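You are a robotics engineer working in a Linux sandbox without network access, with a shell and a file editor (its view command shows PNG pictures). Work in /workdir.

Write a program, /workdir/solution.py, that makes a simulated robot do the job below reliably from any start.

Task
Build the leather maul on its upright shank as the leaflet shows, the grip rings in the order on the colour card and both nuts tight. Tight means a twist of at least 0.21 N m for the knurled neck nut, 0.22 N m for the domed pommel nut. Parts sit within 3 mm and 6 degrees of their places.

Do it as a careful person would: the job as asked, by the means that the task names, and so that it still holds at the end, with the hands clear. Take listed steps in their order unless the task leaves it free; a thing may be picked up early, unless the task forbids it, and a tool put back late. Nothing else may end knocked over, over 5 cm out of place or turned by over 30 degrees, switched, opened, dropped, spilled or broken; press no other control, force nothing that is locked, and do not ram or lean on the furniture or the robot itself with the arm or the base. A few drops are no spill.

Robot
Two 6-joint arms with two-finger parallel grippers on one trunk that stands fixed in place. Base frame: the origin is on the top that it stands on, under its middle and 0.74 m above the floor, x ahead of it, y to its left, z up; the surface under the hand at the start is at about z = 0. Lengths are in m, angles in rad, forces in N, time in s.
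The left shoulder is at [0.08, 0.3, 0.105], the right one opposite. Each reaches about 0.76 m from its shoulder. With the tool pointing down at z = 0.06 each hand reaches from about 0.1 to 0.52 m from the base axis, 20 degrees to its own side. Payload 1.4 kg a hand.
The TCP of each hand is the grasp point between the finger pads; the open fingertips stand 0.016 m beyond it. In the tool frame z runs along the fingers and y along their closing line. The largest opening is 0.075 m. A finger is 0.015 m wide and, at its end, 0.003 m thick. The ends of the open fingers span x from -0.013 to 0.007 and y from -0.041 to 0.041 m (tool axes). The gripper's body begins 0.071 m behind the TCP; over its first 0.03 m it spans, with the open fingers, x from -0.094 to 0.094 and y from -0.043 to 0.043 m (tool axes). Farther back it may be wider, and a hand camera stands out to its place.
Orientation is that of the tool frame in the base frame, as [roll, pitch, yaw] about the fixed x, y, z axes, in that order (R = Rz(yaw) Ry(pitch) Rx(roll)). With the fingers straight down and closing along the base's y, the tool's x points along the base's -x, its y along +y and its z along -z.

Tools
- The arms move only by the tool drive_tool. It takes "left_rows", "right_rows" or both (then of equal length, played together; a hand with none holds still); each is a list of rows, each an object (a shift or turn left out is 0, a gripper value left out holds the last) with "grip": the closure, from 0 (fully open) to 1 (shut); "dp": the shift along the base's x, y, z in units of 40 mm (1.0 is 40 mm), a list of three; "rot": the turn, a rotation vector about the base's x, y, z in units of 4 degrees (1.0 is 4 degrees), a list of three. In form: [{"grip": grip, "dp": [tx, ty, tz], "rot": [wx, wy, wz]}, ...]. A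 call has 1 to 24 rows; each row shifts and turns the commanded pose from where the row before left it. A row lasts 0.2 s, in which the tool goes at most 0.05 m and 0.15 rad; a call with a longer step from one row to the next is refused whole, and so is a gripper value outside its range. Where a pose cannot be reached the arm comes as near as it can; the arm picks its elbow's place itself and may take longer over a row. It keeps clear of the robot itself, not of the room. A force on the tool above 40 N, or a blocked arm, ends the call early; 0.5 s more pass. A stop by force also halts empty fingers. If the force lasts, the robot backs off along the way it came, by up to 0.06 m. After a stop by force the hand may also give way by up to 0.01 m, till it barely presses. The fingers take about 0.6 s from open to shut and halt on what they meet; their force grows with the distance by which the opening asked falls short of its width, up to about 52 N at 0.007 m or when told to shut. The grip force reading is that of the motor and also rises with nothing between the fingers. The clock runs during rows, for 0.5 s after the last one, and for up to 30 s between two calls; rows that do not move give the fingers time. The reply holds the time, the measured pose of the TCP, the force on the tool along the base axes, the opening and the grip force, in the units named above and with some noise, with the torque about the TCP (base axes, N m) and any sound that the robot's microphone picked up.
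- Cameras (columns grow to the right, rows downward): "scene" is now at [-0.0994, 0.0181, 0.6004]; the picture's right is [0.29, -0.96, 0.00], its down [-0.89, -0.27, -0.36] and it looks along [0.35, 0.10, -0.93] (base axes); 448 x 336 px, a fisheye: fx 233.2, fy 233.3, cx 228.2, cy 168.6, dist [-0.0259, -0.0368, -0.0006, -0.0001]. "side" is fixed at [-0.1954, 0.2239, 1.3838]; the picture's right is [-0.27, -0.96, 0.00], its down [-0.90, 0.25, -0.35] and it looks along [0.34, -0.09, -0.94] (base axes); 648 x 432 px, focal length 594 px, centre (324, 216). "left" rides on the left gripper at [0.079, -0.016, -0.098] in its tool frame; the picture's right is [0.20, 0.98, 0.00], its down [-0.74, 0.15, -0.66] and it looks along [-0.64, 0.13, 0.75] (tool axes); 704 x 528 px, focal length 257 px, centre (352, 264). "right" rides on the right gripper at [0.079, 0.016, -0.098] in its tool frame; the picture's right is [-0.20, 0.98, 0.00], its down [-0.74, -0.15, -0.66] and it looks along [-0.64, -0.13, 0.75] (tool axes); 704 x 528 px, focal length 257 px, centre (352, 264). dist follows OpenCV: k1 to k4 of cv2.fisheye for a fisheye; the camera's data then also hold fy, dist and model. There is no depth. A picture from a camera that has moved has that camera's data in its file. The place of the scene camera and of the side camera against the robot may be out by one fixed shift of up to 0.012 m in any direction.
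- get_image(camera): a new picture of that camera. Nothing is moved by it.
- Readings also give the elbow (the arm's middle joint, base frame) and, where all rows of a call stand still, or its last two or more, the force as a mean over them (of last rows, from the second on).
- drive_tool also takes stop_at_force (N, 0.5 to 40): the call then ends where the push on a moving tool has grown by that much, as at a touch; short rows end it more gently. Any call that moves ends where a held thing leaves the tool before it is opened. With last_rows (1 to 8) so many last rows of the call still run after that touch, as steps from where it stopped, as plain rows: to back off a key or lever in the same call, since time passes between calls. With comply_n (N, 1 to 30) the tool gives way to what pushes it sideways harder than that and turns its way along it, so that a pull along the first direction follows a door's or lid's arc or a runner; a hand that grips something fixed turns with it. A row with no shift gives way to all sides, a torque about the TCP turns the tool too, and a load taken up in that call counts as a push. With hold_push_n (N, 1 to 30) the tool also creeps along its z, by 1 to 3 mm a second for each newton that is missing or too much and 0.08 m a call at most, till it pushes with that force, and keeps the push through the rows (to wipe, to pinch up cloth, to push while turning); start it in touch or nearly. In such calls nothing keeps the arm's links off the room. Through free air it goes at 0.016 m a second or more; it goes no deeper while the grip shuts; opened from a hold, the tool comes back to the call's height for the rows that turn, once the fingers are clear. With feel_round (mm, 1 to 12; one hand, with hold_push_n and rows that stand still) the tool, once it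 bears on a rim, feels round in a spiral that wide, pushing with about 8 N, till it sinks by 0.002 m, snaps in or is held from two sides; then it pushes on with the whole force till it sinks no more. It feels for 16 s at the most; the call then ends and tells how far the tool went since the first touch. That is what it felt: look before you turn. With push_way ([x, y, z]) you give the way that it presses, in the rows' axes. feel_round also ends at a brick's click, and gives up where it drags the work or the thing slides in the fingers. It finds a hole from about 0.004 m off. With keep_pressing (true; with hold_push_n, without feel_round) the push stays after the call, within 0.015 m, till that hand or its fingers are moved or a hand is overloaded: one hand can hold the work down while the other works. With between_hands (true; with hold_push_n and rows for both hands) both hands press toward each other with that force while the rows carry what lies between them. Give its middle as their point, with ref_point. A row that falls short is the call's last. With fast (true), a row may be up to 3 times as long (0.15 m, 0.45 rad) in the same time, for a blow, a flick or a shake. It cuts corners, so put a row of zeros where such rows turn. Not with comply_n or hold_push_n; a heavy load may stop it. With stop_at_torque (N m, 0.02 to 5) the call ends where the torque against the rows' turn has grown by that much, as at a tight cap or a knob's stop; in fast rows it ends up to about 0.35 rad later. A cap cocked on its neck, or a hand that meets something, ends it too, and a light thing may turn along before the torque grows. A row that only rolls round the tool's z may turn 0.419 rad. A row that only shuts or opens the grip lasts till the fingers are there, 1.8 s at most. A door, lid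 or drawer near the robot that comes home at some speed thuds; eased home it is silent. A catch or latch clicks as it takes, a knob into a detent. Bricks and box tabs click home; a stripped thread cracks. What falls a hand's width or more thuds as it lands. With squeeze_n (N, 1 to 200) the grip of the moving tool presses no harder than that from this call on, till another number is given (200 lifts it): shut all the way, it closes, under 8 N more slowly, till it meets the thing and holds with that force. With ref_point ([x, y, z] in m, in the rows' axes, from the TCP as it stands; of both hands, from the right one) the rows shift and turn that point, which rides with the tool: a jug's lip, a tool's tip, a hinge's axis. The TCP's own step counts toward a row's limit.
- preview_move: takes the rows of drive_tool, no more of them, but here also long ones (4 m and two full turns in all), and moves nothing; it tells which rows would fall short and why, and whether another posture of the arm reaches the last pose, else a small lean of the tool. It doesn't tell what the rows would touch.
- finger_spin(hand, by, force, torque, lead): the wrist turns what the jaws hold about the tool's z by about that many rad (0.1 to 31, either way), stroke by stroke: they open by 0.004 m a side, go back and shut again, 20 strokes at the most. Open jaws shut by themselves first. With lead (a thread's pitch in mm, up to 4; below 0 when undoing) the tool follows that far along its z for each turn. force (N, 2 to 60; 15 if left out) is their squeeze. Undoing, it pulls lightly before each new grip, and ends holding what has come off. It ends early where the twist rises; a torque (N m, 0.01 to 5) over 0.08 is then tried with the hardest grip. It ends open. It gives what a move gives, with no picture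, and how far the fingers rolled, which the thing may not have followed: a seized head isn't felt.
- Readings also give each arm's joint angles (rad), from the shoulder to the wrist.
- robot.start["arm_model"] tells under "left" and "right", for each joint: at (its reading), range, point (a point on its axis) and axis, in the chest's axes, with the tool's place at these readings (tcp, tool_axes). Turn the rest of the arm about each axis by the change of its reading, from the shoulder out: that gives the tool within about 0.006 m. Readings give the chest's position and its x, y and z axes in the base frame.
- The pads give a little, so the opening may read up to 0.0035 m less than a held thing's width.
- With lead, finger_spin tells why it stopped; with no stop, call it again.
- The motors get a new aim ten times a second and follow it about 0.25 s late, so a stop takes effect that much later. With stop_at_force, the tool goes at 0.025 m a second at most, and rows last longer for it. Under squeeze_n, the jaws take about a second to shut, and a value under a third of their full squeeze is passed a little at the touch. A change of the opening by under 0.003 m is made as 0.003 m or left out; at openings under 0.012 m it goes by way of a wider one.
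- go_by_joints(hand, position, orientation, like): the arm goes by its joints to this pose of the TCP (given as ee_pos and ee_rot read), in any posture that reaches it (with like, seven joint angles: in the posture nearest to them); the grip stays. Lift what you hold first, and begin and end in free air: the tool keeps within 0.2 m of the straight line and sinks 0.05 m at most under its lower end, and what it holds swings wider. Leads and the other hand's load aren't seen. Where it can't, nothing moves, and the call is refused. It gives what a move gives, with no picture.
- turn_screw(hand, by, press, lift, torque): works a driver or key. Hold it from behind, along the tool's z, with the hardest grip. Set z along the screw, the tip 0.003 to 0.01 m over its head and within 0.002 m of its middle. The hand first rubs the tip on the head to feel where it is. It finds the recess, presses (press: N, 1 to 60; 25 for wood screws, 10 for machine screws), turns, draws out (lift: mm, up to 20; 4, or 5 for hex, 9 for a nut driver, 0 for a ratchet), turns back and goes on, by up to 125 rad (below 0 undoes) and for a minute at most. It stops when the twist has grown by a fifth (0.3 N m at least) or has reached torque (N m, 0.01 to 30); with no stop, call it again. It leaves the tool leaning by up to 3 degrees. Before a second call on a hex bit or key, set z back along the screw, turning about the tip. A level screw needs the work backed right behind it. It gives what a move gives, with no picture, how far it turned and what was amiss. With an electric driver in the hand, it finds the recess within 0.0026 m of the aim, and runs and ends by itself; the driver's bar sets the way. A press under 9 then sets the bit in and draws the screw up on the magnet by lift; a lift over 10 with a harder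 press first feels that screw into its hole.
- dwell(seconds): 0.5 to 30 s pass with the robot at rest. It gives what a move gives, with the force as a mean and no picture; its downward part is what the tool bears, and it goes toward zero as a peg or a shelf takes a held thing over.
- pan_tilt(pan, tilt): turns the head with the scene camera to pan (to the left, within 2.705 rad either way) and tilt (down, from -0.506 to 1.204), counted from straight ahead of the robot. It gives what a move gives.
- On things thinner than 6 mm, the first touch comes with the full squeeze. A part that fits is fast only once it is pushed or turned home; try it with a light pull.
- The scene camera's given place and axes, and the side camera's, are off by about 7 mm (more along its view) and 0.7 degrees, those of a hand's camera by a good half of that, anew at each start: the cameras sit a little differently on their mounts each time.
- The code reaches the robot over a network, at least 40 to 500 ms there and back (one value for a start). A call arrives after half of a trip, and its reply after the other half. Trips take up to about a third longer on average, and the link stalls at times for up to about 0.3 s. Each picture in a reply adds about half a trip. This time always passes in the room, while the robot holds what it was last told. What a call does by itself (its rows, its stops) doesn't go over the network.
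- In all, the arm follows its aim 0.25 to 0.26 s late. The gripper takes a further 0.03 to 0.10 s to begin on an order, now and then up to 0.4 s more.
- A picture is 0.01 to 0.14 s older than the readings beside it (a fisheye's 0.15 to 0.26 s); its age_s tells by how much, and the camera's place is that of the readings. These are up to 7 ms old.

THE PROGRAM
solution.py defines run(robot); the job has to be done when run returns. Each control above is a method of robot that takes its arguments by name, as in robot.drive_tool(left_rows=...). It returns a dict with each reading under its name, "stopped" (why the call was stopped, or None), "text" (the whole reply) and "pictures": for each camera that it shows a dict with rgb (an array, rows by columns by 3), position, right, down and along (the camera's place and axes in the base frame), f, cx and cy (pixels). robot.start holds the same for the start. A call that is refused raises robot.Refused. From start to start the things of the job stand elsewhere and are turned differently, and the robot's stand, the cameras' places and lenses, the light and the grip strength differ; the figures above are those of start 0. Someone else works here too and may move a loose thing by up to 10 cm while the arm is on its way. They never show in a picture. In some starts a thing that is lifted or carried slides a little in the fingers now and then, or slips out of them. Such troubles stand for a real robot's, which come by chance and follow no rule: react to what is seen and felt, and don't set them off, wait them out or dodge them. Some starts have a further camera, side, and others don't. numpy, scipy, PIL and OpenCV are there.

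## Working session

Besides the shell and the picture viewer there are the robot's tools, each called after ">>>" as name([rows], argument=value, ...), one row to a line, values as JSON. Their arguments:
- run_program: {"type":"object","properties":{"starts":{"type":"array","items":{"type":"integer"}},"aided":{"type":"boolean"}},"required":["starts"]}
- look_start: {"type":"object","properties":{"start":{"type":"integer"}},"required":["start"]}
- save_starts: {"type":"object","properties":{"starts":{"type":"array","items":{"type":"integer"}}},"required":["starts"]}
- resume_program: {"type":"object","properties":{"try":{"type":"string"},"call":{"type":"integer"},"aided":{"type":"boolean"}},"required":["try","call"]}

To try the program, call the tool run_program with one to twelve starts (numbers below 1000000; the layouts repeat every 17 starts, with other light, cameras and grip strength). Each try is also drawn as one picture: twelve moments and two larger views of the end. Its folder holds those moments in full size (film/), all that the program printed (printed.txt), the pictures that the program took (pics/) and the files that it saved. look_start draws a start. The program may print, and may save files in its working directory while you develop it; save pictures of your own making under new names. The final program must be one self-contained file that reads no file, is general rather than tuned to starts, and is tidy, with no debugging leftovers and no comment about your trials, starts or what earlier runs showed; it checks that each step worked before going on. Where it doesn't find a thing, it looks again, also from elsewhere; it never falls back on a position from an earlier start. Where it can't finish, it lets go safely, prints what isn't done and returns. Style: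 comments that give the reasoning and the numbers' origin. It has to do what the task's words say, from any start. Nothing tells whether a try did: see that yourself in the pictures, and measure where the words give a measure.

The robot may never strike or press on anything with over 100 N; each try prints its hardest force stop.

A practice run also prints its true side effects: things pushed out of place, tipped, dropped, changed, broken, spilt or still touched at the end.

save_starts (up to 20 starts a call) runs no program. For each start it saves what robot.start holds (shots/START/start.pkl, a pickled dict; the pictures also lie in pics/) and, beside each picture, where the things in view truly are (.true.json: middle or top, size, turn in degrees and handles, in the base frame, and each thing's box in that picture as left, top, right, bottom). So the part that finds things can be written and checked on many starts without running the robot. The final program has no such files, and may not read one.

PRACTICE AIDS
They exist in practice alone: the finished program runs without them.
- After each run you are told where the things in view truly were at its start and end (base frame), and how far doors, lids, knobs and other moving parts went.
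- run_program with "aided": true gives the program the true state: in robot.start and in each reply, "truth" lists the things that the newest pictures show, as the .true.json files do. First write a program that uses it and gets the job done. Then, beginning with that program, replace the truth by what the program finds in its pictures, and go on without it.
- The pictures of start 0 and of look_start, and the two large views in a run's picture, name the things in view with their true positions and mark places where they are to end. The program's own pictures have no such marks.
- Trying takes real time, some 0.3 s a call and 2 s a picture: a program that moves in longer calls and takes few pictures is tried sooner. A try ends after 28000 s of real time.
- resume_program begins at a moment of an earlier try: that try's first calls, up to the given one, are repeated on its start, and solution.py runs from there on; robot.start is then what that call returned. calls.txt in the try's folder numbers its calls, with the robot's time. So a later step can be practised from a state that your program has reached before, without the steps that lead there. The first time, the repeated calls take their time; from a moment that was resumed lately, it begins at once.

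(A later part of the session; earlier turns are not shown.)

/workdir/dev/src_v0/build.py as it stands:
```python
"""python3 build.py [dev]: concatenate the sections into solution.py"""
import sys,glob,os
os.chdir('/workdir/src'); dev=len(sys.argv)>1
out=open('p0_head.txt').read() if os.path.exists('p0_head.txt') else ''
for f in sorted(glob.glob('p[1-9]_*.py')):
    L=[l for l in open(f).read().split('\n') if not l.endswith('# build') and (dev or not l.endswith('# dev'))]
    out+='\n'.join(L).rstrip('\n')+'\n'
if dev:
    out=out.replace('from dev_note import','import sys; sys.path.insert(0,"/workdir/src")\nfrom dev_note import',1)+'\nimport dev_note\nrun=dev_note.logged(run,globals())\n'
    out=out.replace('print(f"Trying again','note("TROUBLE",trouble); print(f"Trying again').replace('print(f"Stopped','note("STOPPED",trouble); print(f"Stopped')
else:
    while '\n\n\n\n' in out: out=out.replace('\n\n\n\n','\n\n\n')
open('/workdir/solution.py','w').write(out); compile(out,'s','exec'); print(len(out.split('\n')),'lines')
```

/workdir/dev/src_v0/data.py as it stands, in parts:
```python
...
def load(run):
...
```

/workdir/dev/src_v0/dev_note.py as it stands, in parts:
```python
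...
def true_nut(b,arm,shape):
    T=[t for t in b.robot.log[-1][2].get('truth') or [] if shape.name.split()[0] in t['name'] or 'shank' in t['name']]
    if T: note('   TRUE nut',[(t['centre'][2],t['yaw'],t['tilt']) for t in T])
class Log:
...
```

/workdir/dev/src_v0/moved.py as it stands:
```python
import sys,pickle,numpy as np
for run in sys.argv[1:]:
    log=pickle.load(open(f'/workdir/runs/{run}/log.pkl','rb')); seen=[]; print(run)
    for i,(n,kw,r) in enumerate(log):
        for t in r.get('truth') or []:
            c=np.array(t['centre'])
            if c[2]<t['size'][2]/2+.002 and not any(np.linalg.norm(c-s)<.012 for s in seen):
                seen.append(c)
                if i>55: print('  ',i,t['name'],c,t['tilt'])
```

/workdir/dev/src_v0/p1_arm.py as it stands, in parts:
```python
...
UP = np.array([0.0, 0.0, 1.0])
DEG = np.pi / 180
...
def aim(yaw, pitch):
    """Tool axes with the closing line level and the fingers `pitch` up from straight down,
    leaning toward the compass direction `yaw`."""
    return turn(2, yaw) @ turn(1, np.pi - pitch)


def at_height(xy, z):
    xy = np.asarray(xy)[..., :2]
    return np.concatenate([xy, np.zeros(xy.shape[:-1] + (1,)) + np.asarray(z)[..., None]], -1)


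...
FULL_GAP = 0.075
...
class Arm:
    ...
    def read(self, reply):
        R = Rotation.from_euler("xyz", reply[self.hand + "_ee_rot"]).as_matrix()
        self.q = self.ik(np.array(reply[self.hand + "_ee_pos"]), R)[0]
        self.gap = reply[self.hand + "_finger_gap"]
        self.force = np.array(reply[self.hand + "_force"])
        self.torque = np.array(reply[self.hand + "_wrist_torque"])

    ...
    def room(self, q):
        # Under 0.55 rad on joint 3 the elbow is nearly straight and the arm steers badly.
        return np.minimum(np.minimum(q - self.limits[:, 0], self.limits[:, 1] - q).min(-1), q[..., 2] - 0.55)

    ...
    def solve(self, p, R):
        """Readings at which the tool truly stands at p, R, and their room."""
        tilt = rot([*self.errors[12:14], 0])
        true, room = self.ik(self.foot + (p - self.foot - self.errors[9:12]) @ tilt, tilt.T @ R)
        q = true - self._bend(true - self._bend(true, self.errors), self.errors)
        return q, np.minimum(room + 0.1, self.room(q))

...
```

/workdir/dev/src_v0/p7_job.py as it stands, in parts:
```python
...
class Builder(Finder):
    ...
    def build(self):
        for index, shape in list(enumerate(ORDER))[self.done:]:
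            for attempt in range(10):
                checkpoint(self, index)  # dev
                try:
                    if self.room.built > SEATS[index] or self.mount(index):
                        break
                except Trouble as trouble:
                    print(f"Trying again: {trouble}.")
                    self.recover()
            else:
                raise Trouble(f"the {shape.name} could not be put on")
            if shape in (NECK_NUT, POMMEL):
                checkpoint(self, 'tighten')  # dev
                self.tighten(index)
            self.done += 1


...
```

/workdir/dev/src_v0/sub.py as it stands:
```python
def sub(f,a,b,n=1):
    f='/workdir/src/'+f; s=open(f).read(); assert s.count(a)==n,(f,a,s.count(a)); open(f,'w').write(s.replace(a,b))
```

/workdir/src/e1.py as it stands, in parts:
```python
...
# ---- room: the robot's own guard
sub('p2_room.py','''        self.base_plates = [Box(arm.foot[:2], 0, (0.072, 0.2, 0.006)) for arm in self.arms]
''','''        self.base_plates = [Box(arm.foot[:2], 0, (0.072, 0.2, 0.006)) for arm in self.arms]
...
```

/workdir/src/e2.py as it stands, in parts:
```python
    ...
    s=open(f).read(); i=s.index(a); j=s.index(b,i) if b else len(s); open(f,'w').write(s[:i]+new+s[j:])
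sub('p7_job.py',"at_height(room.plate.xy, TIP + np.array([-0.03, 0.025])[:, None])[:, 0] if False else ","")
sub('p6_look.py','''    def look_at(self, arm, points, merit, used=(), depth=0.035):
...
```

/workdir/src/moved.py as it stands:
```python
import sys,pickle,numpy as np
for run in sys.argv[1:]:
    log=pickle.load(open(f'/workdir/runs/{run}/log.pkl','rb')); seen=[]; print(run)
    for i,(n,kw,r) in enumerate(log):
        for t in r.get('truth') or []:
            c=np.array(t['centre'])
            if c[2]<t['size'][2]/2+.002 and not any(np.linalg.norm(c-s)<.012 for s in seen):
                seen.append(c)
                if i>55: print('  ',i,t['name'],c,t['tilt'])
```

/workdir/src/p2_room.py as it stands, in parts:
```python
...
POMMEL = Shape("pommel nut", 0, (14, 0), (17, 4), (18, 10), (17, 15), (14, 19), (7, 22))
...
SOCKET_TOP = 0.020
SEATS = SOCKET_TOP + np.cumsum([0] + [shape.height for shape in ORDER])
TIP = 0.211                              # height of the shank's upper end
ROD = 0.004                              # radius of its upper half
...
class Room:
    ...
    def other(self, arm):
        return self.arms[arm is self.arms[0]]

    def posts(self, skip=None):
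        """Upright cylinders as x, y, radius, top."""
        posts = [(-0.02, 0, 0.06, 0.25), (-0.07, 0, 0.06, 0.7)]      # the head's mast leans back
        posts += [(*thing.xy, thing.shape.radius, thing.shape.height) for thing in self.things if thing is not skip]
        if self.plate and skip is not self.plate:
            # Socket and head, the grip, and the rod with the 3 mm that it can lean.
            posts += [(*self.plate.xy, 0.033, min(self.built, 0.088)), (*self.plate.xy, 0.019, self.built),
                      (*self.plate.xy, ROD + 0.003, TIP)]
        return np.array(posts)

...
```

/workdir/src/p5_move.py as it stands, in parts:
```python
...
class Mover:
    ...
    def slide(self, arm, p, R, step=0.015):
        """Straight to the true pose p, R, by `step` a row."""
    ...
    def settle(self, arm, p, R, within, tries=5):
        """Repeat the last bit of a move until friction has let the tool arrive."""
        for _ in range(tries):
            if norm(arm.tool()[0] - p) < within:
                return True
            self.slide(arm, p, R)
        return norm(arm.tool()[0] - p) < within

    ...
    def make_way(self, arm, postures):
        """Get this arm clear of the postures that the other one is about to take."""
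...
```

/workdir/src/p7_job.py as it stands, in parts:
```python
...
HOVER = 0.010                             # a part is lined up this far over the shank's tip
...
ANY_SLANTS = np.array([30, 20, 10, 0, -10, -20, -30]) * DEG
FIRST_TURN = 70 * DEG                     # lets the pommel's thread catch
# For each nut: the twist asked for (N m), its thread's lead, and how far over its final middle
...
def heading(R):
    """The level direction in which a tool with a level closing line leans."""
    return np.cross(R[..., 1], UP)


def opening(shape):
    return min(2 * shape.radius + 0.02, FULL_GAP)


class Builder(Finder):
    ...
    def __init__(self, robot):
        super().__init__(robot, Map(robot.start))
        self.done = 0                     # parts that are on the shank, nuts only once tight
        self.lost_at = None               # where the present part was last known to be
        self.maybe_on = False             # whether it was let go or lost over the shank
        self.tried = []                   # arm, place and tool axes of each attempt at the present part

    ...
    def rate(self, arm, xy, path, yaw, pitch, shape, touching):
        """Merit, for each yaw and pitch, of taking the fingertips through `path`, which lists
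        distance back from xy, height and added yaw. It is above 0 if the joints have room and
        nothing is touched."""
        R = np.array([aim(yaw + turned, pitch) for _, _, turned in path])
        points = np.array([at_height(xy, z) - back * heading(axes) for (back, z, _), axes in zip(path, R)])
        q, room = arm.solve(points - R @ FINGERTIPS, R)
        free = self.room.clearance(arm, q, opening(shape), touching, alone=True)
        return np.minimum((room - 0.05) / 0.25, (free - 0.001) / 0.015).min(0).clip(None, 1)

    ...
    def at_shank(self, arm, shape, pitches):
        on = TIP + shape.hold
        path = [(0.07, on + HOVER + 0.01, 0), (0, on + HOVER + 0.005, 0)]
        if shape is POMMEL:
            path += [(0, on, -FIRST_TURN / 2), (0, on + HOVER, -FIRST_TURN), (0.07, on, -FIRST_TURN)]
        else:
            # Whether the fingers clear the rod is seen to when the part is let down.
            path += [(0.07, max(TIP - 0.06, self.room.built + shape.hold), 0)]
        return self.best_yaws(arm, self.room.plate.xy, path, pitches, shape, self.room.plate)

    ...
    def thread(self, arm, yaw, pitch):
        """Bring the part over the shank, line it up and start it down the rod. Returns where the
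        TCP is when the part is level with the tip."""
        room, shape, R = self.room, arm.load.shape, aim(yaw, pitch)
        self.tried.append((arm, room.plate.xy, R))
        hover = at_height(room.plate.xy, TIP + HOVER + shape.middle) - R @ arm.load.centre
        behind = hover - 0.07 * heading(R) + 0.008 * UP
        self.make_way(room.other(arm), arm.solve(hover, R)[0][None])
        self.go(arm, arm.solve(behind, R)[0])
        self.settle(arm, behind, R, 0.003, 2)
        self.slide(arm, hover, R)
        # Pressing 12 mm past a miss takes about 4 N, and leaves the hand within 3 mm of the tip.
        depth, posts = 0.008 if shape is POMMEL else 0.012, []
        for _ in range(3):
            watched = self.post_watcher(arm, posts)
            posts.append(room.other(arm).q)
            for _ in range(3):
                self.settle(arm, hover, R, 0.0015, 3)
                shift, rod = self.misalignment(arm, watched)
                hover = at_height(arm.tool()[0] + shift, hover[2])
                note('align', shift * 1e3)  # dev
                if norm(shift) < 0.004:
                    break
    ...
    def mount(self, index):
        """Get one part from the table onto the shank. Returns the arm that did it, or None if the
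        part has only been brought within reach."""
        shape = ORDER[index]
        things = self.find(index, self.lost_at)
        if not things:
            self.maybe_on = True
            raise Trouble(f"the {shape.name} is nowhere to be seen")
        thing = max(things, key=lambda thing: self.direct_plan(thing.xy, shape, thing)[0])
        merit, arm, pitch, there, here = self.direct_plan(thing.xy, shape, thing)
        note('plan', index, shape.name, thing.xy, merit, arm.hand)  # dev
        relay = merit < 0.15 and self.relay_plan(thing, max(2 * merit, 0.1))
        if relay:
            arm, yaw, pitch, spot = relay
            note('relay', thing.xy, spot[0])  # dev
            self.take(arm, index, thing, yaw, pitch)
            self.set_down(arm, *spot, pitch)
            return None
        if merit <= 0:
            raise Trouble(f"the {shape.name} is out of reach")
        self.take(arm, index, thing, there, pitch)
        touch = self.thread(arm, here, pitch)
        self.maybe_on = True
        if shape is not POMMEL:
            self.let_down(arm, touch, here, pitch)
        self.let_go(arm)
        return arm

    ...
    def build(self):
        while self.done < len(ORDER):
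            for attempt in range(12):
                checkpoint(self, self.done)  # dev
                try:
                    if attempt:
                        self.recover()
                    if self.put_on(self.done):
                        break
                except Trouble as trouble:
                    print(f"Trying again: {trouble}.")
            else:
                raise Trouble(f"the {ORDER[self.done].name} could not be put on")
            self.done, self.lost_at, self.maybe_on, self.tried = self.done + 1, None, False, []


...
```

```bash
cd /workdir/src; export OMP_NUM_THREADS=1; python3 - <<'E'
from sub import sub
sub('p2_room.py','''            # Socket and head, the grip, and the rod with the 3 mm that it can lean.
            posts += [(*self.plate.xy, 0.033, min(self.built, 0.088)), (*self.plate.xy, 0.019, self.built),
                      (*self.plate.xy, ROD + 0.003, TIP)]''','''            # The socket, then head, grip and rod with the 2 to 3 mm that they can lean.
            steps = (0.033, SOCKET_TOP), (0.03, min(self.built, SEATS[2])), (0.019, self.built), (ROD + 0.003, TIP)
            posts += [(*self.plate.xy, *step) for step in steps]''')
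sub('p7_job.py','2 * shape.radius + 0.02, FULL_GAP','2 * shape.radius + 0.016, FULL_GAP')
sub('p7_job.py','FIRST_TURN = 70 * DEG                     # lets the pommel\'s thread catch','FIRST_TURN = 60 * DEG                     # lets the pommel\'s thread catch')
sub('p7_job.py','''        path = [(0.07, on + HOVER + 0.01, 0), (0, on + HOVER + 0.005, 0)]
        if shape is POMMEL:
            path += [(0, on, -FIRST_TURN / 2), (0, on + HOVER, -FIRST_TURN), (0.07, on, -FIRST_TURN)]
        else:
            # Whether the fingers clear the rod is seen to when the part is let down.
            path += [(0.07, max(TIP - 0.06, self.room.built + shape.hold), 0)]
''','''        path = [(0.07, on + HOVER + 0.01, 0)]
        if shape is POMMEL:
            path += [(0, on + HOVER + 0.005, FIRST_TURN / 2), (0, on + HOVER, -FIRST_TURN / 2), (0.07, on, -FIRST_TURN / 2)]
        else:
            # Whether the fingers clear the rod is seen to when the part is let down.
            path += [(0, on + HOVER + 0.005, 0), (0.07, max(TIP - 0.06, self.room.built + shape.hold), 0)]
''')
sub('p7_job.py','''        hover = at_height(room.plate.xy, TIP + HOVER + shape.middle) - R @ arm.load.centre
        behind = hover - 0.07 * heading(R) + 0.008 * UP
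        self.make_way(room.other(arm), arm.solve(hover, R)[0][None])
        self.go(arm, arm.solve(behind, R)[0])
        self.settle(arm, behind, R, 0.003, 2)
        self.slide(arm, hover, R)
''','''        over = at_height(room.plate.xy, TIP + HOVER + shape.middle)
        behind = over - R @ arm.load.centre - 0.07 * heading(R) + 0.008 * UP
        self.make_way(room.other(arm), arm.solve(over - R @ arm.load.centre, R)[0][None])
        self.go(arm, arm.solve(behind, R)[0])
        self.settle(arm, behind, R, 0.003, 2)
        yaw += FIRST_TURN / 2 * (shape is POMMEL)
        R = aim(yaw, pitch)
        hover = over - R @ arm.load.centre
        self.slide(arm, hover, R)
''')
sub('p7_job.py','(free - 0.001) / 0.015','(free - self.caution) / 0.015')
sub('p7_job.py','''        self.tried = []                   # arm''','''        self.caution = 0.001              # space to be kept beside the balls that cover the hand
        self.tried = []                   # arm''')
sub('p7_job.py','''        if merit <= 0:
''','''        if merit <= 0:
            # The balls stand out beyond the hand by some millimetres, which may then be used.
            self.caution = max(self.caution - 0.002, -0.005)
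''')
sub('p7_job.py','''self.done, self.lost_at, self.maybe_on, self.tried = self.done + 1, None, False, []''','''self.done += 1
            self.lost_at, self.maybe_on, self.caution, self.tried = None, False, 0.001, []''')
E
python3 t27.py; python3 build.py dev; cat dry.py | head -40
```

```text
0 [0.28 0.07] 14 hR1.0 wL0.9 nL0.9 rR0.9 rL0.9 rL0.9 rL0.8 rL0.8 rL0.3 rR0.8 rL0.9 rL0.9 sL-0.1>R0.3 pR0.8 |l55/110 |l55/110 1s
1 [0.28 0.03] 14 hL0.9 wL0.9 nR0.9 rR0.9 rL0.9 rL0.9 rL0.9 rR0.9 rR0.9 rR0.9 rR0.9 rL0.9 sR0.9 pR0.9 |l55/110 |l55/110 1s
2 [0.34 0.  ] 14 hR0.9 wL0.9 nL0.9 rL0.9 rR-0.1>L0.5 rL0.9 rL0.9 rL0.8 rL0.9 rL0.9 rR-0.4>NONE[ 0.4  -0.04] rL0.9 sR0.9 pL0.8 |l55/110 |l55/110 1s
3 [0.35 0.01] 14 hL1.0 wL0.9 nL0.9 rL0.9 rL0.8 rL0.9 rL0.9 rL0.9 rL0.8 rR0.8 rR0.9 rR0.9 sL0.9 pR0.8 |l55/110 |l55/110 1s
4 [0.33 0.21] 14 hL0.9 wL0.8 nL0.3 rL0.8 rL0.8 rL0.8 rL0.8 rL0.8 rL0.8 rL0.8 rL0.8 rL0.8 sL0.8 pL0.7 |l55/110 |l55/100 1s
5 [0.34 0.01] 14 hR1.0 wR0.9 nL0.1>R0.8 rL0.9 rL0.9 rR0.9 rL0.9 rL0.9 rL0.9 rL0.9 rL0.9 rR0.9 sR0.9 pL0.9 |l55/110 |l55/110 1s
6 [0.33 0.  ] 14 hR1.0 wL0.9 nR0.9 rR0.9 rL0.9 rR0.9 rR0.9 rL0.9 rR0.9 rR0.9 rR0.9 rL0.9 sR0.9 pL0.8 |l55/110 |l55/110 1s
7 [0.34 0.01] 14 hL1.0 wL0.9 nR0.8 rL0.9 rL0.9 rR0.9 rL0.2 rL0.9 rR0.9 rR0.8 rL0.9 rL0.9 sL0.9 pL0.9 |l55/110 |l55/110 1s
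8 [ 0.33 -0.19] 14 hR1.0 wR0.8 nR0.8 rR0.6 rR0.8 rR0.8 rR0.8 rR0.8 rR0.8 rR0.8 rR0.8 rR0.8 sR0.8 pR0.7 |r55/110 |r55/105 1s
9 [0.34 0.02] 14 hL1.0 wL0.9 nR0.9 rR0.9 rL0.5 rR-0.2>L0.3 rL0.8 rL0.9 rR0.9 rL0.9 rL0.9 rL0.9 sL0.9 pL0.9 |l55/110 |l55/110 1s
10 [0.3  0.06] 14 hL1.0 wL0.9 nL0.9 rL0.9 rL0.8 rR0.9 rL0.9 rR0.9 rL0.9 rL0.9 rL0.9 rR0.7 sR0.9 pL0.8 |l55/110 |l55/110 1s
11 [0.34 0.01] 14 hR1.0 wL0.9 nL0.6 rR0.8 rL0.9 rL0.9 rL0.9 rL0.9 rR0.9 rL0.9 rR0.9 rL0.9 sR0.8 pL0.0>L0.3 |l55/110 |l55/110 1s
12 [0.34 0.01] 14 hL1.0 wL0.9 nR0.9 rL-0.9>R0.3 rL0.9 rL0.9 rR0.9 rL0.6 rL0.9 rR0.8 rR0.9 rL0.5 sL0.9 pL0.9 |l55/110 |l55/110 1s
13 [ 0.33 -0.19] 14 hR1.0 wR0.8 nR0.8 rR0.5 rR0.8 rR0.8 rR0.6 rR0.8 rR0.8 rR0.8 rR0.8 rR0.8 sR0.8 pR0.7 |r55/110 |r55/105 1s
14 [0.33 0.21] 14 hL1.0 wL0.8 nL0.8 rL0.7 rL0.8 rL0.8 rL0.8 rL0.8 rL0.8 rL0.8 rL0.8 rL0.8 sL0.8 pL0.7 |l55/110 |l55/100 1s
15 [0.32 0.  ] 14 hR1.0 wL0.9 nR0.9 rL0.9 rL0.9 rR0.9 rL0.9 rL0.9 rL0.9 rL0.9 rR0.9 rL0.9 sR0.9 pR0.9 |l55/110 |l55/110 1s
16 [ 0.28 -0.14] 14 hR1.0 wL0.7 nR0.7 rR0.7 rL0.7 rR0.7 rR0.7 rR0.7 rR0.1>R0.7 rL0.7 rL0.6 rR0.7 sL0.6 pR0.6 |r55/110 |l55/110 1s
1892 lines
import sys,time; sys.path[:0]=['/workdir/dev']
from fake import Fake
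import stats, collect, os
os.chdir('/tmp')
for n in (0,1,8,14):
    f=Fake(n); f.start['truth']=stats.truth(n); f.pan_tilt=lambda **k:{}
    t=time.time(); collect.run(f); print(n,time.time()-t)
```

```bash
cd /workdir; python3 -m pyflakes solution.py 2>&1 | head; python3 - <<'E'
import ast,builtins,re
src=open('/workdir/solution.py').read(); t=ast.parse(src)
defs={n.name for n in ast.walk(t) if isinstance(n,(ast.FunctionDef,ast.ClassDef))}
for d in sorted(defs):
    if len(re.findall(r'\b'+d+r'\b',src))<2: print('unused',d)
for m in sorted(set(re.findall(r'self\.(\w+)\(',src))-defs): print('undefined?',m)
E
```

```text
python3.13: No module named pyflakes
```

>>> run_program(starts=[19,21,0], aided=true)

```text
start 19: the program ran to its end; ended at 1507 s after 833 calls; force stops 0; side effects: none; picture: runs/023_start19/film.png
truly, at the start (base frame, m): maul head middle [0.239, 0.142, 0.03], turned 40.0 degrees; wide brass washer middle [0.166, 0.026, 0.004], turned -8.0 degrees; leather grip ring middle [0.232, -0.024, 0.005], turned 77.0 degrees; leather grip ring middle [0.133, 0.24, 0.005], turned 98.0 degrees; leather grip ring middle [0.191, -0.181, 0.005], turned 82.0 degrees; leather grip ring middle [0.331, 0.36, 0.005], turned 130.0 degrees; leather grip ring middle [0.249, 0.231, 0.005], turned 44.0 degrees; leather grip ring middle [0.306, -0.204, 0.005], turned -89.0 degrees; leather grip ring middle [0.34, -0.13, 0.005], turned -31.0 degrees; leather grip ring middle [0.401, -0.038, 0.005], turned 154.0 degrees; leather grip ring middle [0.472, 0.051, 0.005], turned 124.0 degrees; small brass washer middle [0.395, -0.321, 0.004], turned 101.0 degrees; knurled neck nut middle [0.137, -0.085, 0.007], turned -55.0 degrees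; domed pommel nut middle [0.417, -0.109, 0.011], turned -25.0 degrees; colour card middle [0.539, 0.269, 0.068], turned -107.0 degrees; leaflet middle [0.586, -0.221, 0.133], turned -90.0 degrees
truly, at the end (base frame, m): maul head middle [0.33, 0.011, 0.05], turned 48.0 degrees; wide brass washer middle [0.331, 0.01, 0.084], turned 22.0 degrees; leather grip ring middle [0.33, 0.01, 0.137], turned 66.0 degrees; leather grip ring middle [0.33, 0.01, 0.117], turned -20.0 degrees; leather grip ring middle [0.33, 0.01, 0.127], turned 107.0 degrees; leather grip ring middle [0.33, 0.01, 0.107], turned 72.0 degrees; leather grip ring middle [0.33, 0.01, 0.147], turned 20.0 degrees; leather grip ring middle [0.33, 0.01, 0.157], turned -85.0 degrees; leather grip ring middle [0.33, 0.01, 0.167], turned 26.0 degrees; leather grip ring middle [0.33, 0.01, 0.177], turned -151.0 degrees; leather grip ring middle [0.33, 0.01, 0.187], turned 104.0 degrees; small brass washer middle [0.33, 0.01, 0.195], turned 150.0 degrees; knurled neck nut middle [0.33, 0.01, 0.095], turned -43.0 degrees; domed pommel nut middle [0.33, 0.01, 0.21], turned -29.0 degrees; colour card middle [0.539, 0.269, 0.068], turned -107.0 degrees; maul shank middle [0.33, 0.01, 0.11], turned -91.0 degrees
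Trying again: the right arm was stopped (right hand out of reach, approached as far as the arm can: row 2 (row 2: the arm would meet the robot's body; short by 0.006 m and 0.0 rad)).
Trying again: the left arm was stopped on its way (stopped in row 15 (left hand): the held thing left the tool; the commanded pose is now the measured one).
Trying again: the left arm was stopped (stopped in row 4 (left hand): the held thing left the tool; the commanded pose is now the measured one).
Trying again: the ring is no longer where it was.
Trying again: the left arm was stopped on its way (stopped in row 7 (left hand): the held thing left the tool; the commanded pose is now the measured one).
end [1506.9, 833] 102 833

start 21: the program ran to its end; ended at 1486 s after 867 calls; force stops 0; side effects: none; picture: runs/023_start21/film.png
truly, at the start (base frame, m): maul head middle [0.201, 0.102, 0.03], turned -121.0 degrees; wide brass washer middle [0.267, 0.332, 0.004], turned -169.0 degrees; leather grip ring middle [0.37, 0.066, 0.005], turned 16.0 degrees; leather grip ring middle [0.266, 0.397, 0.005], turned -3.0 degrees; leather grip ring middle [0.443, -0.019, 0.005], turned -35.0 degrees; leather grip ring middle [0.381, 0.327, 0.005], turned 155.0 degrees; leather grip ring middle [0.421, 0.477, 0.005], turned 155.0 degrees; leather grip ring middle [0.216, -0.026, 0.005], turned -69.0 degrees; leather grip ring middle [0.452, 0.143, 0.005], turned -148.0 degrees; leather grip ring middle [0.313, -0.002, 0.005], turned 76.0 degrees; leather grip ring middle [0.255, 0.475, 0.005], turned -47.0 degrees; small brass washer middle [0.438, -0.076, 0.004], turned -174.0 degrees; knurled neck nut middle [0.285, 0.088, 0.007], turned 94.0 degrees; domed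 pommel nut middle [0.144, -0.049, 0.011], turned -96.0 degrees; maul shank middle [0.33, 0.21, 0.11], turned -90.0 degrees; colour card middle [0.606, 0.422, 0.068], turned -92.0 degrees
truly, at the end (base frame, m): maul head middle [0.33, 0.21, 0.05], turned 153.0 degrees; wide brass washer middle [0.331, 0.21, 0.084], turned 70.0 degrees; leather grip ring middle [0.33, 0.21, 0.107], turned 41.0 degrees; leather grip ring middle [0.33, 0.211, 0.177], turned -49.0 degrees; leather grip ring middle [0.33, 0.211, 0.127], turned -1.0 degrees; leather grip ring middle [0.33, 0.211, 0.157], turned 130.0 degrees; leather grip ring middle [0.33, 0.211, 0.147], turned 116.0 degrees; leather grip ring middle [0.33, 0.21, 0.137], turned -17.0 degrees; leather grip ring middle [0.33, 0.211, 0.167], turned -174.0 degrees; leather grip ring middle [0.33, 0.21, 0.117], turned 113.0 degrees; leather grip ring middle [0.33, 0.211, 0.187], turned -110.0 degrees; small brass washer middle [0.33, 0.211, 0.195], turned -150.0 degrees; knurled neck nut middle [0.33, 0.21, 0.095], turned 105.0 degrees; domed pommel nut middle [0.33, 0.21, 0.21], turned -54.0 degrees; maul shank middle [0.33, 0.21, 0.11], turned -91.0 degrees
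end [1485.7, 867] 103 893

start 0: the program ran to its end; ended at 1745 s after 833 calls; force stops 0; side effects: none; picture: runs/023_start0/film.png
truly, at the start (base frame, m): maul head middle [0.38, 0.026, 0.03], turned 109.0 degrees; wide brass washer middle [0.238, 0.388, 0.004], turned 100.0 degrees; leather grip ring middle [0.274, -0.277, 0.005], turned 88.0 degrees; leather grip ring middle [0.303, 0.229, 0.005], turned -41.0 degrees; leather grip ring middle [0.251, -0.084, 0.005], turned 87.0 degrees; leather grip ring middle [0.48, 0.016, 0.005], turned 152.0 degrees; leather grip ring middle [0.252, 0.16, 0.005], turned 106.0 degrees; leather grip ring middle [0.024, -0.145, 0.005], turned 115.0 degrees; leather grip ring middle [0.133, 0.181, 0.005], turned 146.0 degrees; leather grip ring middle [0.248, -0.142, 0.005], turned -154.0 degrees; leather grip ring middle [0.375, 0.152, 0.005], turned -72.0 degrees; small brass washer middle [0.141, -0.277, 0.004], turned -141.0 degrees; knurled neck nut middle [0.275, -0.212, 0.007], turned -41.0 degrees; domed pommel nut middle [0.154, 0.087, 0.011], turned 161.0 degrees; colour card middle [0.473, 0.358, 0.068], turned -107.0 degrees; leaflet middle [0.521, -0.262, 0.133], turned -91.0 degrees
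truly, at the end (base frame, m): maul head middle [0.28, 0.061, 0.05], turned 109.0 degrees; wide brass washer middle [0.28, 0.06, 0.084], turned -9.0 degrees; leather grip ring middle [0.28, 0.06, 0.107], turned 154.0 degrees; leather grip ring middle [0.28, 0.06, 0.177], turned -76.0 degrees; leather grip ring middle [0.28, 0.06, 0.127], turned 92.0 degrees; leather grip ring middle [0.28, 0.06, 0.137], turned 137.0 degrees; leather grip ring middle [0.28, 0.06, 0.147], turned 114.0 degrees; leather grip ring middle [0.28, 0.06, 0.157], turned 58.0 degrees; leather grip ring middle [0.28, 0.06, 0.167], turned 50.0 degrees; leather grip ring middle [0.28, 0.06, 0.117], turned -144.0 degrees; leather grip ring middle [0.28, 0.06, 0.187], turned -99.0 degrees; small brass washer middle [0.28, 0.06, 0.195], turned -144.0 degrees; knurled neck nut middle [0.28, 0.06, 0.095], turned -41.0 degrees; domed pommel nut middle [0.28, 0.06, 0.21], turned -168.0 degrees; colour card middle [0.473, 0.358, 0.068], turned -107.0 degrees; leaflet middle [0.521, -0.262, 0.133], turned -91.0 degrees
Trying again: the left arm was stopped (stopped in row 4 (left hand): the held thing left the tool; the commanded pose is now the measured one).
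Trying again: the fingers did not close on the neck nut.
Trying again: the right arm was stopped (right hand out of reach, approached as far as the arm can: row 1 (row 1: the arm would meet the robot's body; short by 0.005 m and 0.017 rad)).
Trying again: the small washer is out of reach.
Trying again: the right arm was stopped on its way (stopped in row 5 (right hand): the held thing left the tool; the commanded pose is now the measured one).
end [1744.3, 833] 100 901
```

```bash
cd /workdir/runs; cat > ../dev/brief.sh <<'E'
#!/bin/bash
# brief.sh RUN...: key lines of notes
for r in "$@"; do echo "== $r"; grep -hE 'TROUBLE|STOPPED|relay|pulled|stroke 26|Traceback|!|assign ' /workdir/runs/$r/notes.txt | grep -v 'drive_tool stopped in row.*held thing' | sed -E 's/drive_tool (left|right) hand out of reach, approached as far as the arm can/OOR \1/; s/the commanded pose is now the measured one//' | cut -c1-${W:-150}; done
E
chmod +x ../dev/brief.sh; ../dev/brief.sh 023_*; cd ../src; python3 moved.py 023_start19 023_start0 023_start21
```

```text
== 023_start0
[210s #94] TROUBLE the left arm was stopped (stopped in row 4 (left hand): the held thing left the tool; )
[225s #100] assign [25.  2.  0.  0.  1.  4.  2.  3.  1.  1.  2.  3.  1.]
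[303s #144] TROUBLE the fingers did not close on the neck nut
[318s #150] assign [25.  0.  0.  1.  4.  2.  3.  1.  1.  2.  3.  1.]
[666s #295] stroke 26 31.9 31.5 0.72 [-4.2 -1.9 -0.1] [1.51 1.18 1.14] 50.8
[674s #299] stroke 26 31.9 31.5 0.45 [-1.8 -1.7 -0.4] [1.49 0.94 0.73] 50.3
[946s #451] relay [ 0.02 -0.14] [ 0.24 -0.06]
[1066s #513]    ! OOR right: row 1 (row 1: the arm would meet the robot's body; short by 0.005 m and 0.017 rad)
[1066s #513] TROUBLE the right arm was stopped (right hand out of reach, approached as far as the arm can: row 1 (row 1: the arm would meet the robot'
[1253s #610] TROUBLE the small washer is out of reach
[1264s #614] relay [ 0.13 -0.28] [ 0.26 -0.06]
[1382s #680] TROUBLE the right arm was stopped on its way (stopped in row 5 (right hand): the held thing left the tool; )
[1395s #685] assign [25.]
[1450s #712] pulled 1.41 [-1.2  0.2 -9.5]
[1723s #821] stroke 26 35.0 35.0 0.37 [-1.2 -2.4 -0.3] [3.76 0.06 0.86] 50.8
[1732s #826] stroke 26 35.3 35.0 0.41 [-1.3 -0.8 -0.4] [ 3.26  1.09 -0.01] 51.8
== 023_start19
[506s #263] stroke 26 31.7 31.5 0.42 [-0.8 -0.3 -0.7] [ 1.32 -0.59 -0.14] 58.1
[511s #267] stroke 26 31.7 31.5 0.48 [-1.3 -1.4  0.6] [0.86 0.84 0.1 ] 58.5
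[574s #306]    ! OOR right: row 2 (row 2: the arm would meet the robot's body; short by 0.006 m and 0.0 rad)
[574s #306] TROUBLE the right arm was stopped (right hand out of reach, approached as far as the arm can: row 2 (row 2: the arm would meet the robot's
[587s #312] relay [0.13 0.24] [0.22 0.06]
[608s #322] TROUBLE the left arm was stopped on its way (stopped in row 15 (left hand): the held thing left the tool; )
[618s #326] assign [25.  4.  5.  5.  4.  1.  1.  5.  3.  1.]
[638s #336] TROUBLE the left arm was stopped (stopped in row 4 (left hand): the held thing left the tool; )
[646s #340] assign [25.  4.  3.  5.  4.  1.  1.  4.  3.  1.]
[864s #475] TROUBLE the ring is no longer where it was
[874s #479] assign [25.  1.  1.  4.  2.  1.]
[878s #481] assign [25.  1.  1.  4.  3.  1.]
[962s #531]    ! drive_tool heard: thud stopped in row 7 (left hand): the held thing left the tool; 
[962s #531] TROUBLE the left arm was stopped on its way (stopped in row 7 (left hand): the held thing left the tool; )
[969s #534] assign [25.  1.  4.  4.  1.]
[1026s #568] relay [ 0.4  -0.04] [ 0.22 -0.04]
[1239s #708] pulled 1.427 [-1.1  0.1 -5.5]
[1482s #815] stroke 26 35.0 34.6 0.39 [-0.4 -1.8  2.3] [ 1.68 -1.01  0.72] 56.6
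[1490s #821] stroke 26 35.0 34.8 0.29 [-1.7 -1.2  0.1] [ 1.42 -0.24  0.4 ] 57.2
[1497s #826] stroke 26 35.2 34.8 0.35 [-0.9 -0.9 -0.2] [2.41 0.11 0.5 ] 55.3
== 023_start21
[294s #164] stroke 26 45.0 45.0 None [-0.2  0.1 -0.1] [-1.04 -0.47 -1.4 ] 54.6
[299s #169] stroke 26 44.7 44.7 None [ 0.  -0.1  0. ] [-1.   -0.39 -0.26] 53.9
[304s #173] stroke 26 32.0 31.7 0.04 [0.  0.9 1.3] [-0.54  4.01  3.64] 53.9
[333s #192] stroke 26 44.5 44.5 None [-0.5  0.7  0.8] [-0.96 -1.12 -3.53] 54.2
[341s #199] stroke 26 32.0 32.0 0.08 [-0.2 -0.2 -0.4] [-1.68  1.    2.12] 53.6
[372s #215] stroke 26 32.0 31.7 0.04 [-1.1 -0.4  1. ] [0.95 1.94 4.65] 53.1
[496s #275] stroke 26 31.7 31.7 -0.02 [0.6 2.1 0.6] [-1.89  0.75 -0.06] 53.7
[603s #328] stroke 26 31.7 31.7 0.35 [ 0.8 -0.5 -0.3] [-1.64  2.77  1.06] 53.8
[610s #333] stroke 26 31.7 31.7 0.32 [ 1.3  1.7 -0.3] [-1.    4.44  0.7 ] 54.1
[1176s #704] pulled 1.356 [ 0.6  0.1 -7.3]
[1465s #854] stroke 26 35.1 35.1 0.47 [ 0.3 -0.7 -0.6] [-3.94  1.59 -0.47] 53.5
[1470s #858] stroke 26 35.1 35.1 0.46 [1.3 0.  0.5] [-3.46  2.37 -0.14] 53.8
023_start19
   322 leather grip ring [0.223 0.075 0.005] 0
   472 leather grip ring [ 0.292 -0.137  0.005] 0
   473 leather grip ring [ 0.286 -0.11   0.005] 1
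   531 leather grip ring [0.268 0.028 0.005] 0
   586 leather grip ring [ 0.222 -0.036  0.005] 0
023_start0
   138 knurled neck nut [ 0.208 -0.262  0.007] 0
   466 leather grip ring [ 0.25  -0.06   0.005] 1
   629 small brass washer [ 0.269 -0.059  0.004] 1
   680 domed pommel nut [0.12  0.066 0.011] 0
023_start21
```

View /workdir/runs/023_start19/film.png

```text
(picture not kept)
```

```bash
cd /workdir/runs; grep -hE 'stroke|TRUE nut|close in|rise' 023_start21/notes.txt | awk 'NR>3 && NR<62' | paste - - | sed 's/TRUE nut//' | cut -c1-200; grep -h ' rise' 023*/notes.txt | awk '{printf "%s/%.2f ", $4,$5}'
```

```text
[286s #158] stroke 110 44.5 44.5 None [0.8 0.2 1.6] [-1.34  0.62  1.52] 54.4	[286s #158]     [(0.105, 126.0, 0), (0.11, -90.0, 0)]
[294s #164] stroke 26 45.0 45.0 None [-0.2  0.1 -0.1] [-1.04 -0.47 -1.4 ] 54.6	[294s #164]     [(0.106, 126.0, 0), (0.11, -90.0, 0)]
[299s #169] stroke 26 44.7 44.7 None [ 0.  -0.1  0. ] [-1.   -0.39 -0.26] 53.9	[299s #169]     [(0.105, 126.0, 0), (0.11, -90.0, 0)]
[304s #173] stroke 26 32.0 31.7 0.04 [0.  0.9 1.3] [-0.54  4.01  3.64] 53.9	[304s #173]     [(0.106, 103.0, 2), (0.11, -90.0, 2)]
[316s #180] stroke 110 32.0 31.7 0.1 [-2.3 -3.2  2.2] [0.96 0.75 2.92] 54.3	[316s #180]     [(0.105, -4.0, 1), (0.11, -91.0, 1)]
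[325s #186] stroke 110 44.2 44.2 None [-1.4  0.   0. ] [-0.34 -2.34 -3.87] 54.4	[325s #186]     [(0.105, -3.0, 0), (0.11, -90.0, 0)]
[333s #192] stroke 26 44.5 44.5 None [-0.5  0.7  0.8] [-0.96 -1.12 -3.53] 54.2	[333s #192]     [(0.105, -3.0, 0), (0.11, -90.0, 0)]
[341s #199] stroke 26 32.0 32.0 0.08 [-0.2 -0.2 -0.4] [-1.68  1.    2.12] 53.6	[341s #199]     [(0.105, -28.0, 0), (0.11, -91.0, 0)]
[355s #204] stroke 110 36.1 31.7 0.02 [-1.8 -0.9  2.1] [3.23 8.93 4.3 ] 53.5	[355s #204]     [(0.106, -135.0, 5), (0.111, -90.0, 5)]
[363s #208] stroke 110 44.2 44.2 None [-0.2 -0.5  0. ] [-0.17 -1.34 -0.8 ] 54.1	[363s #208]     [(0.104, -134.0, 0), (0.11, -89.0, 0)]
[372s #215] stroke 26 32.0 31.7 0.04 [-1.1 -0.4  1. ] [0.95 1.94 4.65] 53.1	[372s #215]     [(0.104, -159.0, 0), (0.11, -90.0, 0)]
[380s #219] stroke 110 32.2 32.0 0.07 [-1.4 -4.5  0.7] [0.02 1.37 2.06] 53.9	[380s #219]     [(0.104, 91.0, 0), (0.11, -91.0, 0)]
[392s #225] stroke 110 32.0 31.7 0.14 [-0.7  5.5  2.8] [1.94 8.33 3.39] 54.2	[392s #225]     [(0.104, -18.0, 4), (0.111, -90.0, 4)]
[404s #231] stroke 110 32.0 32.0 0.0 [-0.1  2.9  1. ] [3.72 8.22 3.35] 53.9	[404s #231]     [(0.104, -116.0, 4), (0.111, -90.0, 4)]
[416s #236] stroke 110 36.4 36.4 0.15 [-1.7  5.   3.4] [ 0.47 11.01  3.7 ] 54.3	[416s #236]     [(0.103, 137.0, 5), (0.111, -90.0, 5)]
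[428s #242] stroke 110 32.0 31.7 0.03 [-1.8 -6.2  0.5] [-0.12  1.73  0.95] 53.8	[428s #242]     [(0.102, 27.0, 0), (0.11, -91.0, 0)]
[438s #247] stroke 110 32.0 31.7 -0.01 [-0.3  4.4  2.8] [8.99 4.53 2.96] 54.1	[438s #247]     [(0.102, -64.0, 2), (0.11, -91.0, 2)]
[451s #254] stroke 110 32.0 32.0 0.0 [-0.9 -2.6  0.2] [1.11 2.41 1.69] 53.7	[451s #254]     [(0.101, -174.0, 0), (0.11, -91.0, 0)]
[464s #259] stroke 110 32.2 32.0 0.04 [-1.  -2.1  0.1] [8.32 7.78 3.12] 53.8	[464s #259]     [(0.101, 100.0, 3), (0.111, -90.0, 3)]
[480s #264] stroke 110 35.9 32.0 0.05 [-0.7 -2.4  0.6] [4.57 9.61 3.85] 53.9	[480s #264]     [(0.101, 4.0, 5), (0.111, -90.0, 5)]
[489s #270] stroke 110 44.2 44.2 None [0.6 0.5 0.2] [-1.07 -1.02 -2.73] 53.9	[489s #270]     [(0.1, 4.0, 0), (0.11, -90.0, 0)]
[496s #275] stroke 26 31.7 31.7 -0.02 [0.6 2.1 0.6] [-1.89  0.75 -0.06] 53.7	[496s #275]     [(0.1, -22.0, 0), (0.11, -90.0, 0)]
[507s #281] stroke 110 32.0 32.0 0.0 [-0.7 -4.6 -0.5] [1.06 2.09 0.28] 54.5	[507s #281]     [(0.099, -132.0, 0), (0.11, -91.0, 0)]
[518s #286] stroke 110 32.0 31.7 0.04 [-1.4 -5.8  0.6] [0.32 2.1  0.4 ] 53.6	[518s #286]     [(0.099, 118.0, 0), (0.11, -91.0, 0)]
[528s #290] stroke 110 32.5 32.2 0.07 [-0.2  2.3  1.2] [-1.49  2.12  0.99] 52.7	[528s #290]     [(0.098, 9.0, 0), (0.11, -91.0, 0)]
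[541s #297] stroke 110 32.0 32.0 0.0 [-0.9 -3.6 -0.1] [-0.3   3.15  0.29] 54.0	[541s #297]     [(0.098, -99.0, 1), (0.11, -91.0, 0)]
[552s #302] stroke 110 32.0 32.0 0.04 [-0.7 -2.5  0.4] [-0.49  2.67  1.13] 53.7	[552s #302]     [(0.097, 152.0, 1), (0.11, -91.0, 1)]
[563s #307] stroke 110 31.7 31.7 0.0 [-0.9 -1.7  0.4] [-0.28  2.03  1.3 ] 53.6	[563s #307]     [(0.097, 43.0, 1), (0.11, -91.0, 1)]
[573s #312] stroke 110 31.7 31.7 0.01 [-0.7 -2.  -0.1] [-1.17  2.2   0.79] 54.3	[573s #312]     [(0.096, -66.0, 0), (0.11, -91.0, 0)]
-0.5/0.46 1.0/0.72 -1.0/0.77 0.5/0.76 22.5/0.70 -0.5/0.73 0.5/0.72 0.5/0.92 0.0/0.92 1.0/0.78 1.0/0.86 0.0/0.75 0.5/0.75 0.5/0.64 -1.5/0.73 1.5/0.44 1.5/0.60 -0.5/0.60 1.0/0.81 1.5/0.79 0.5/0.82 1.0/0.80 1.0/0.78 0.0/0.89 1.5/0.79 0.5/0.83 0.5/0.93 1.0/0.75 -1.5/0.90 -1.0/0.45 2.5/0.68 4.0/0.75 3.5/0.69 1.0/0.91 1.0/0.70 0.5/0.90 0.0/0.91 0.5/0.93 0.0/0.78 0.5/0.80 0.5/0.67 0.0/0.77 1.0/0.81 2.0/0.84 
```

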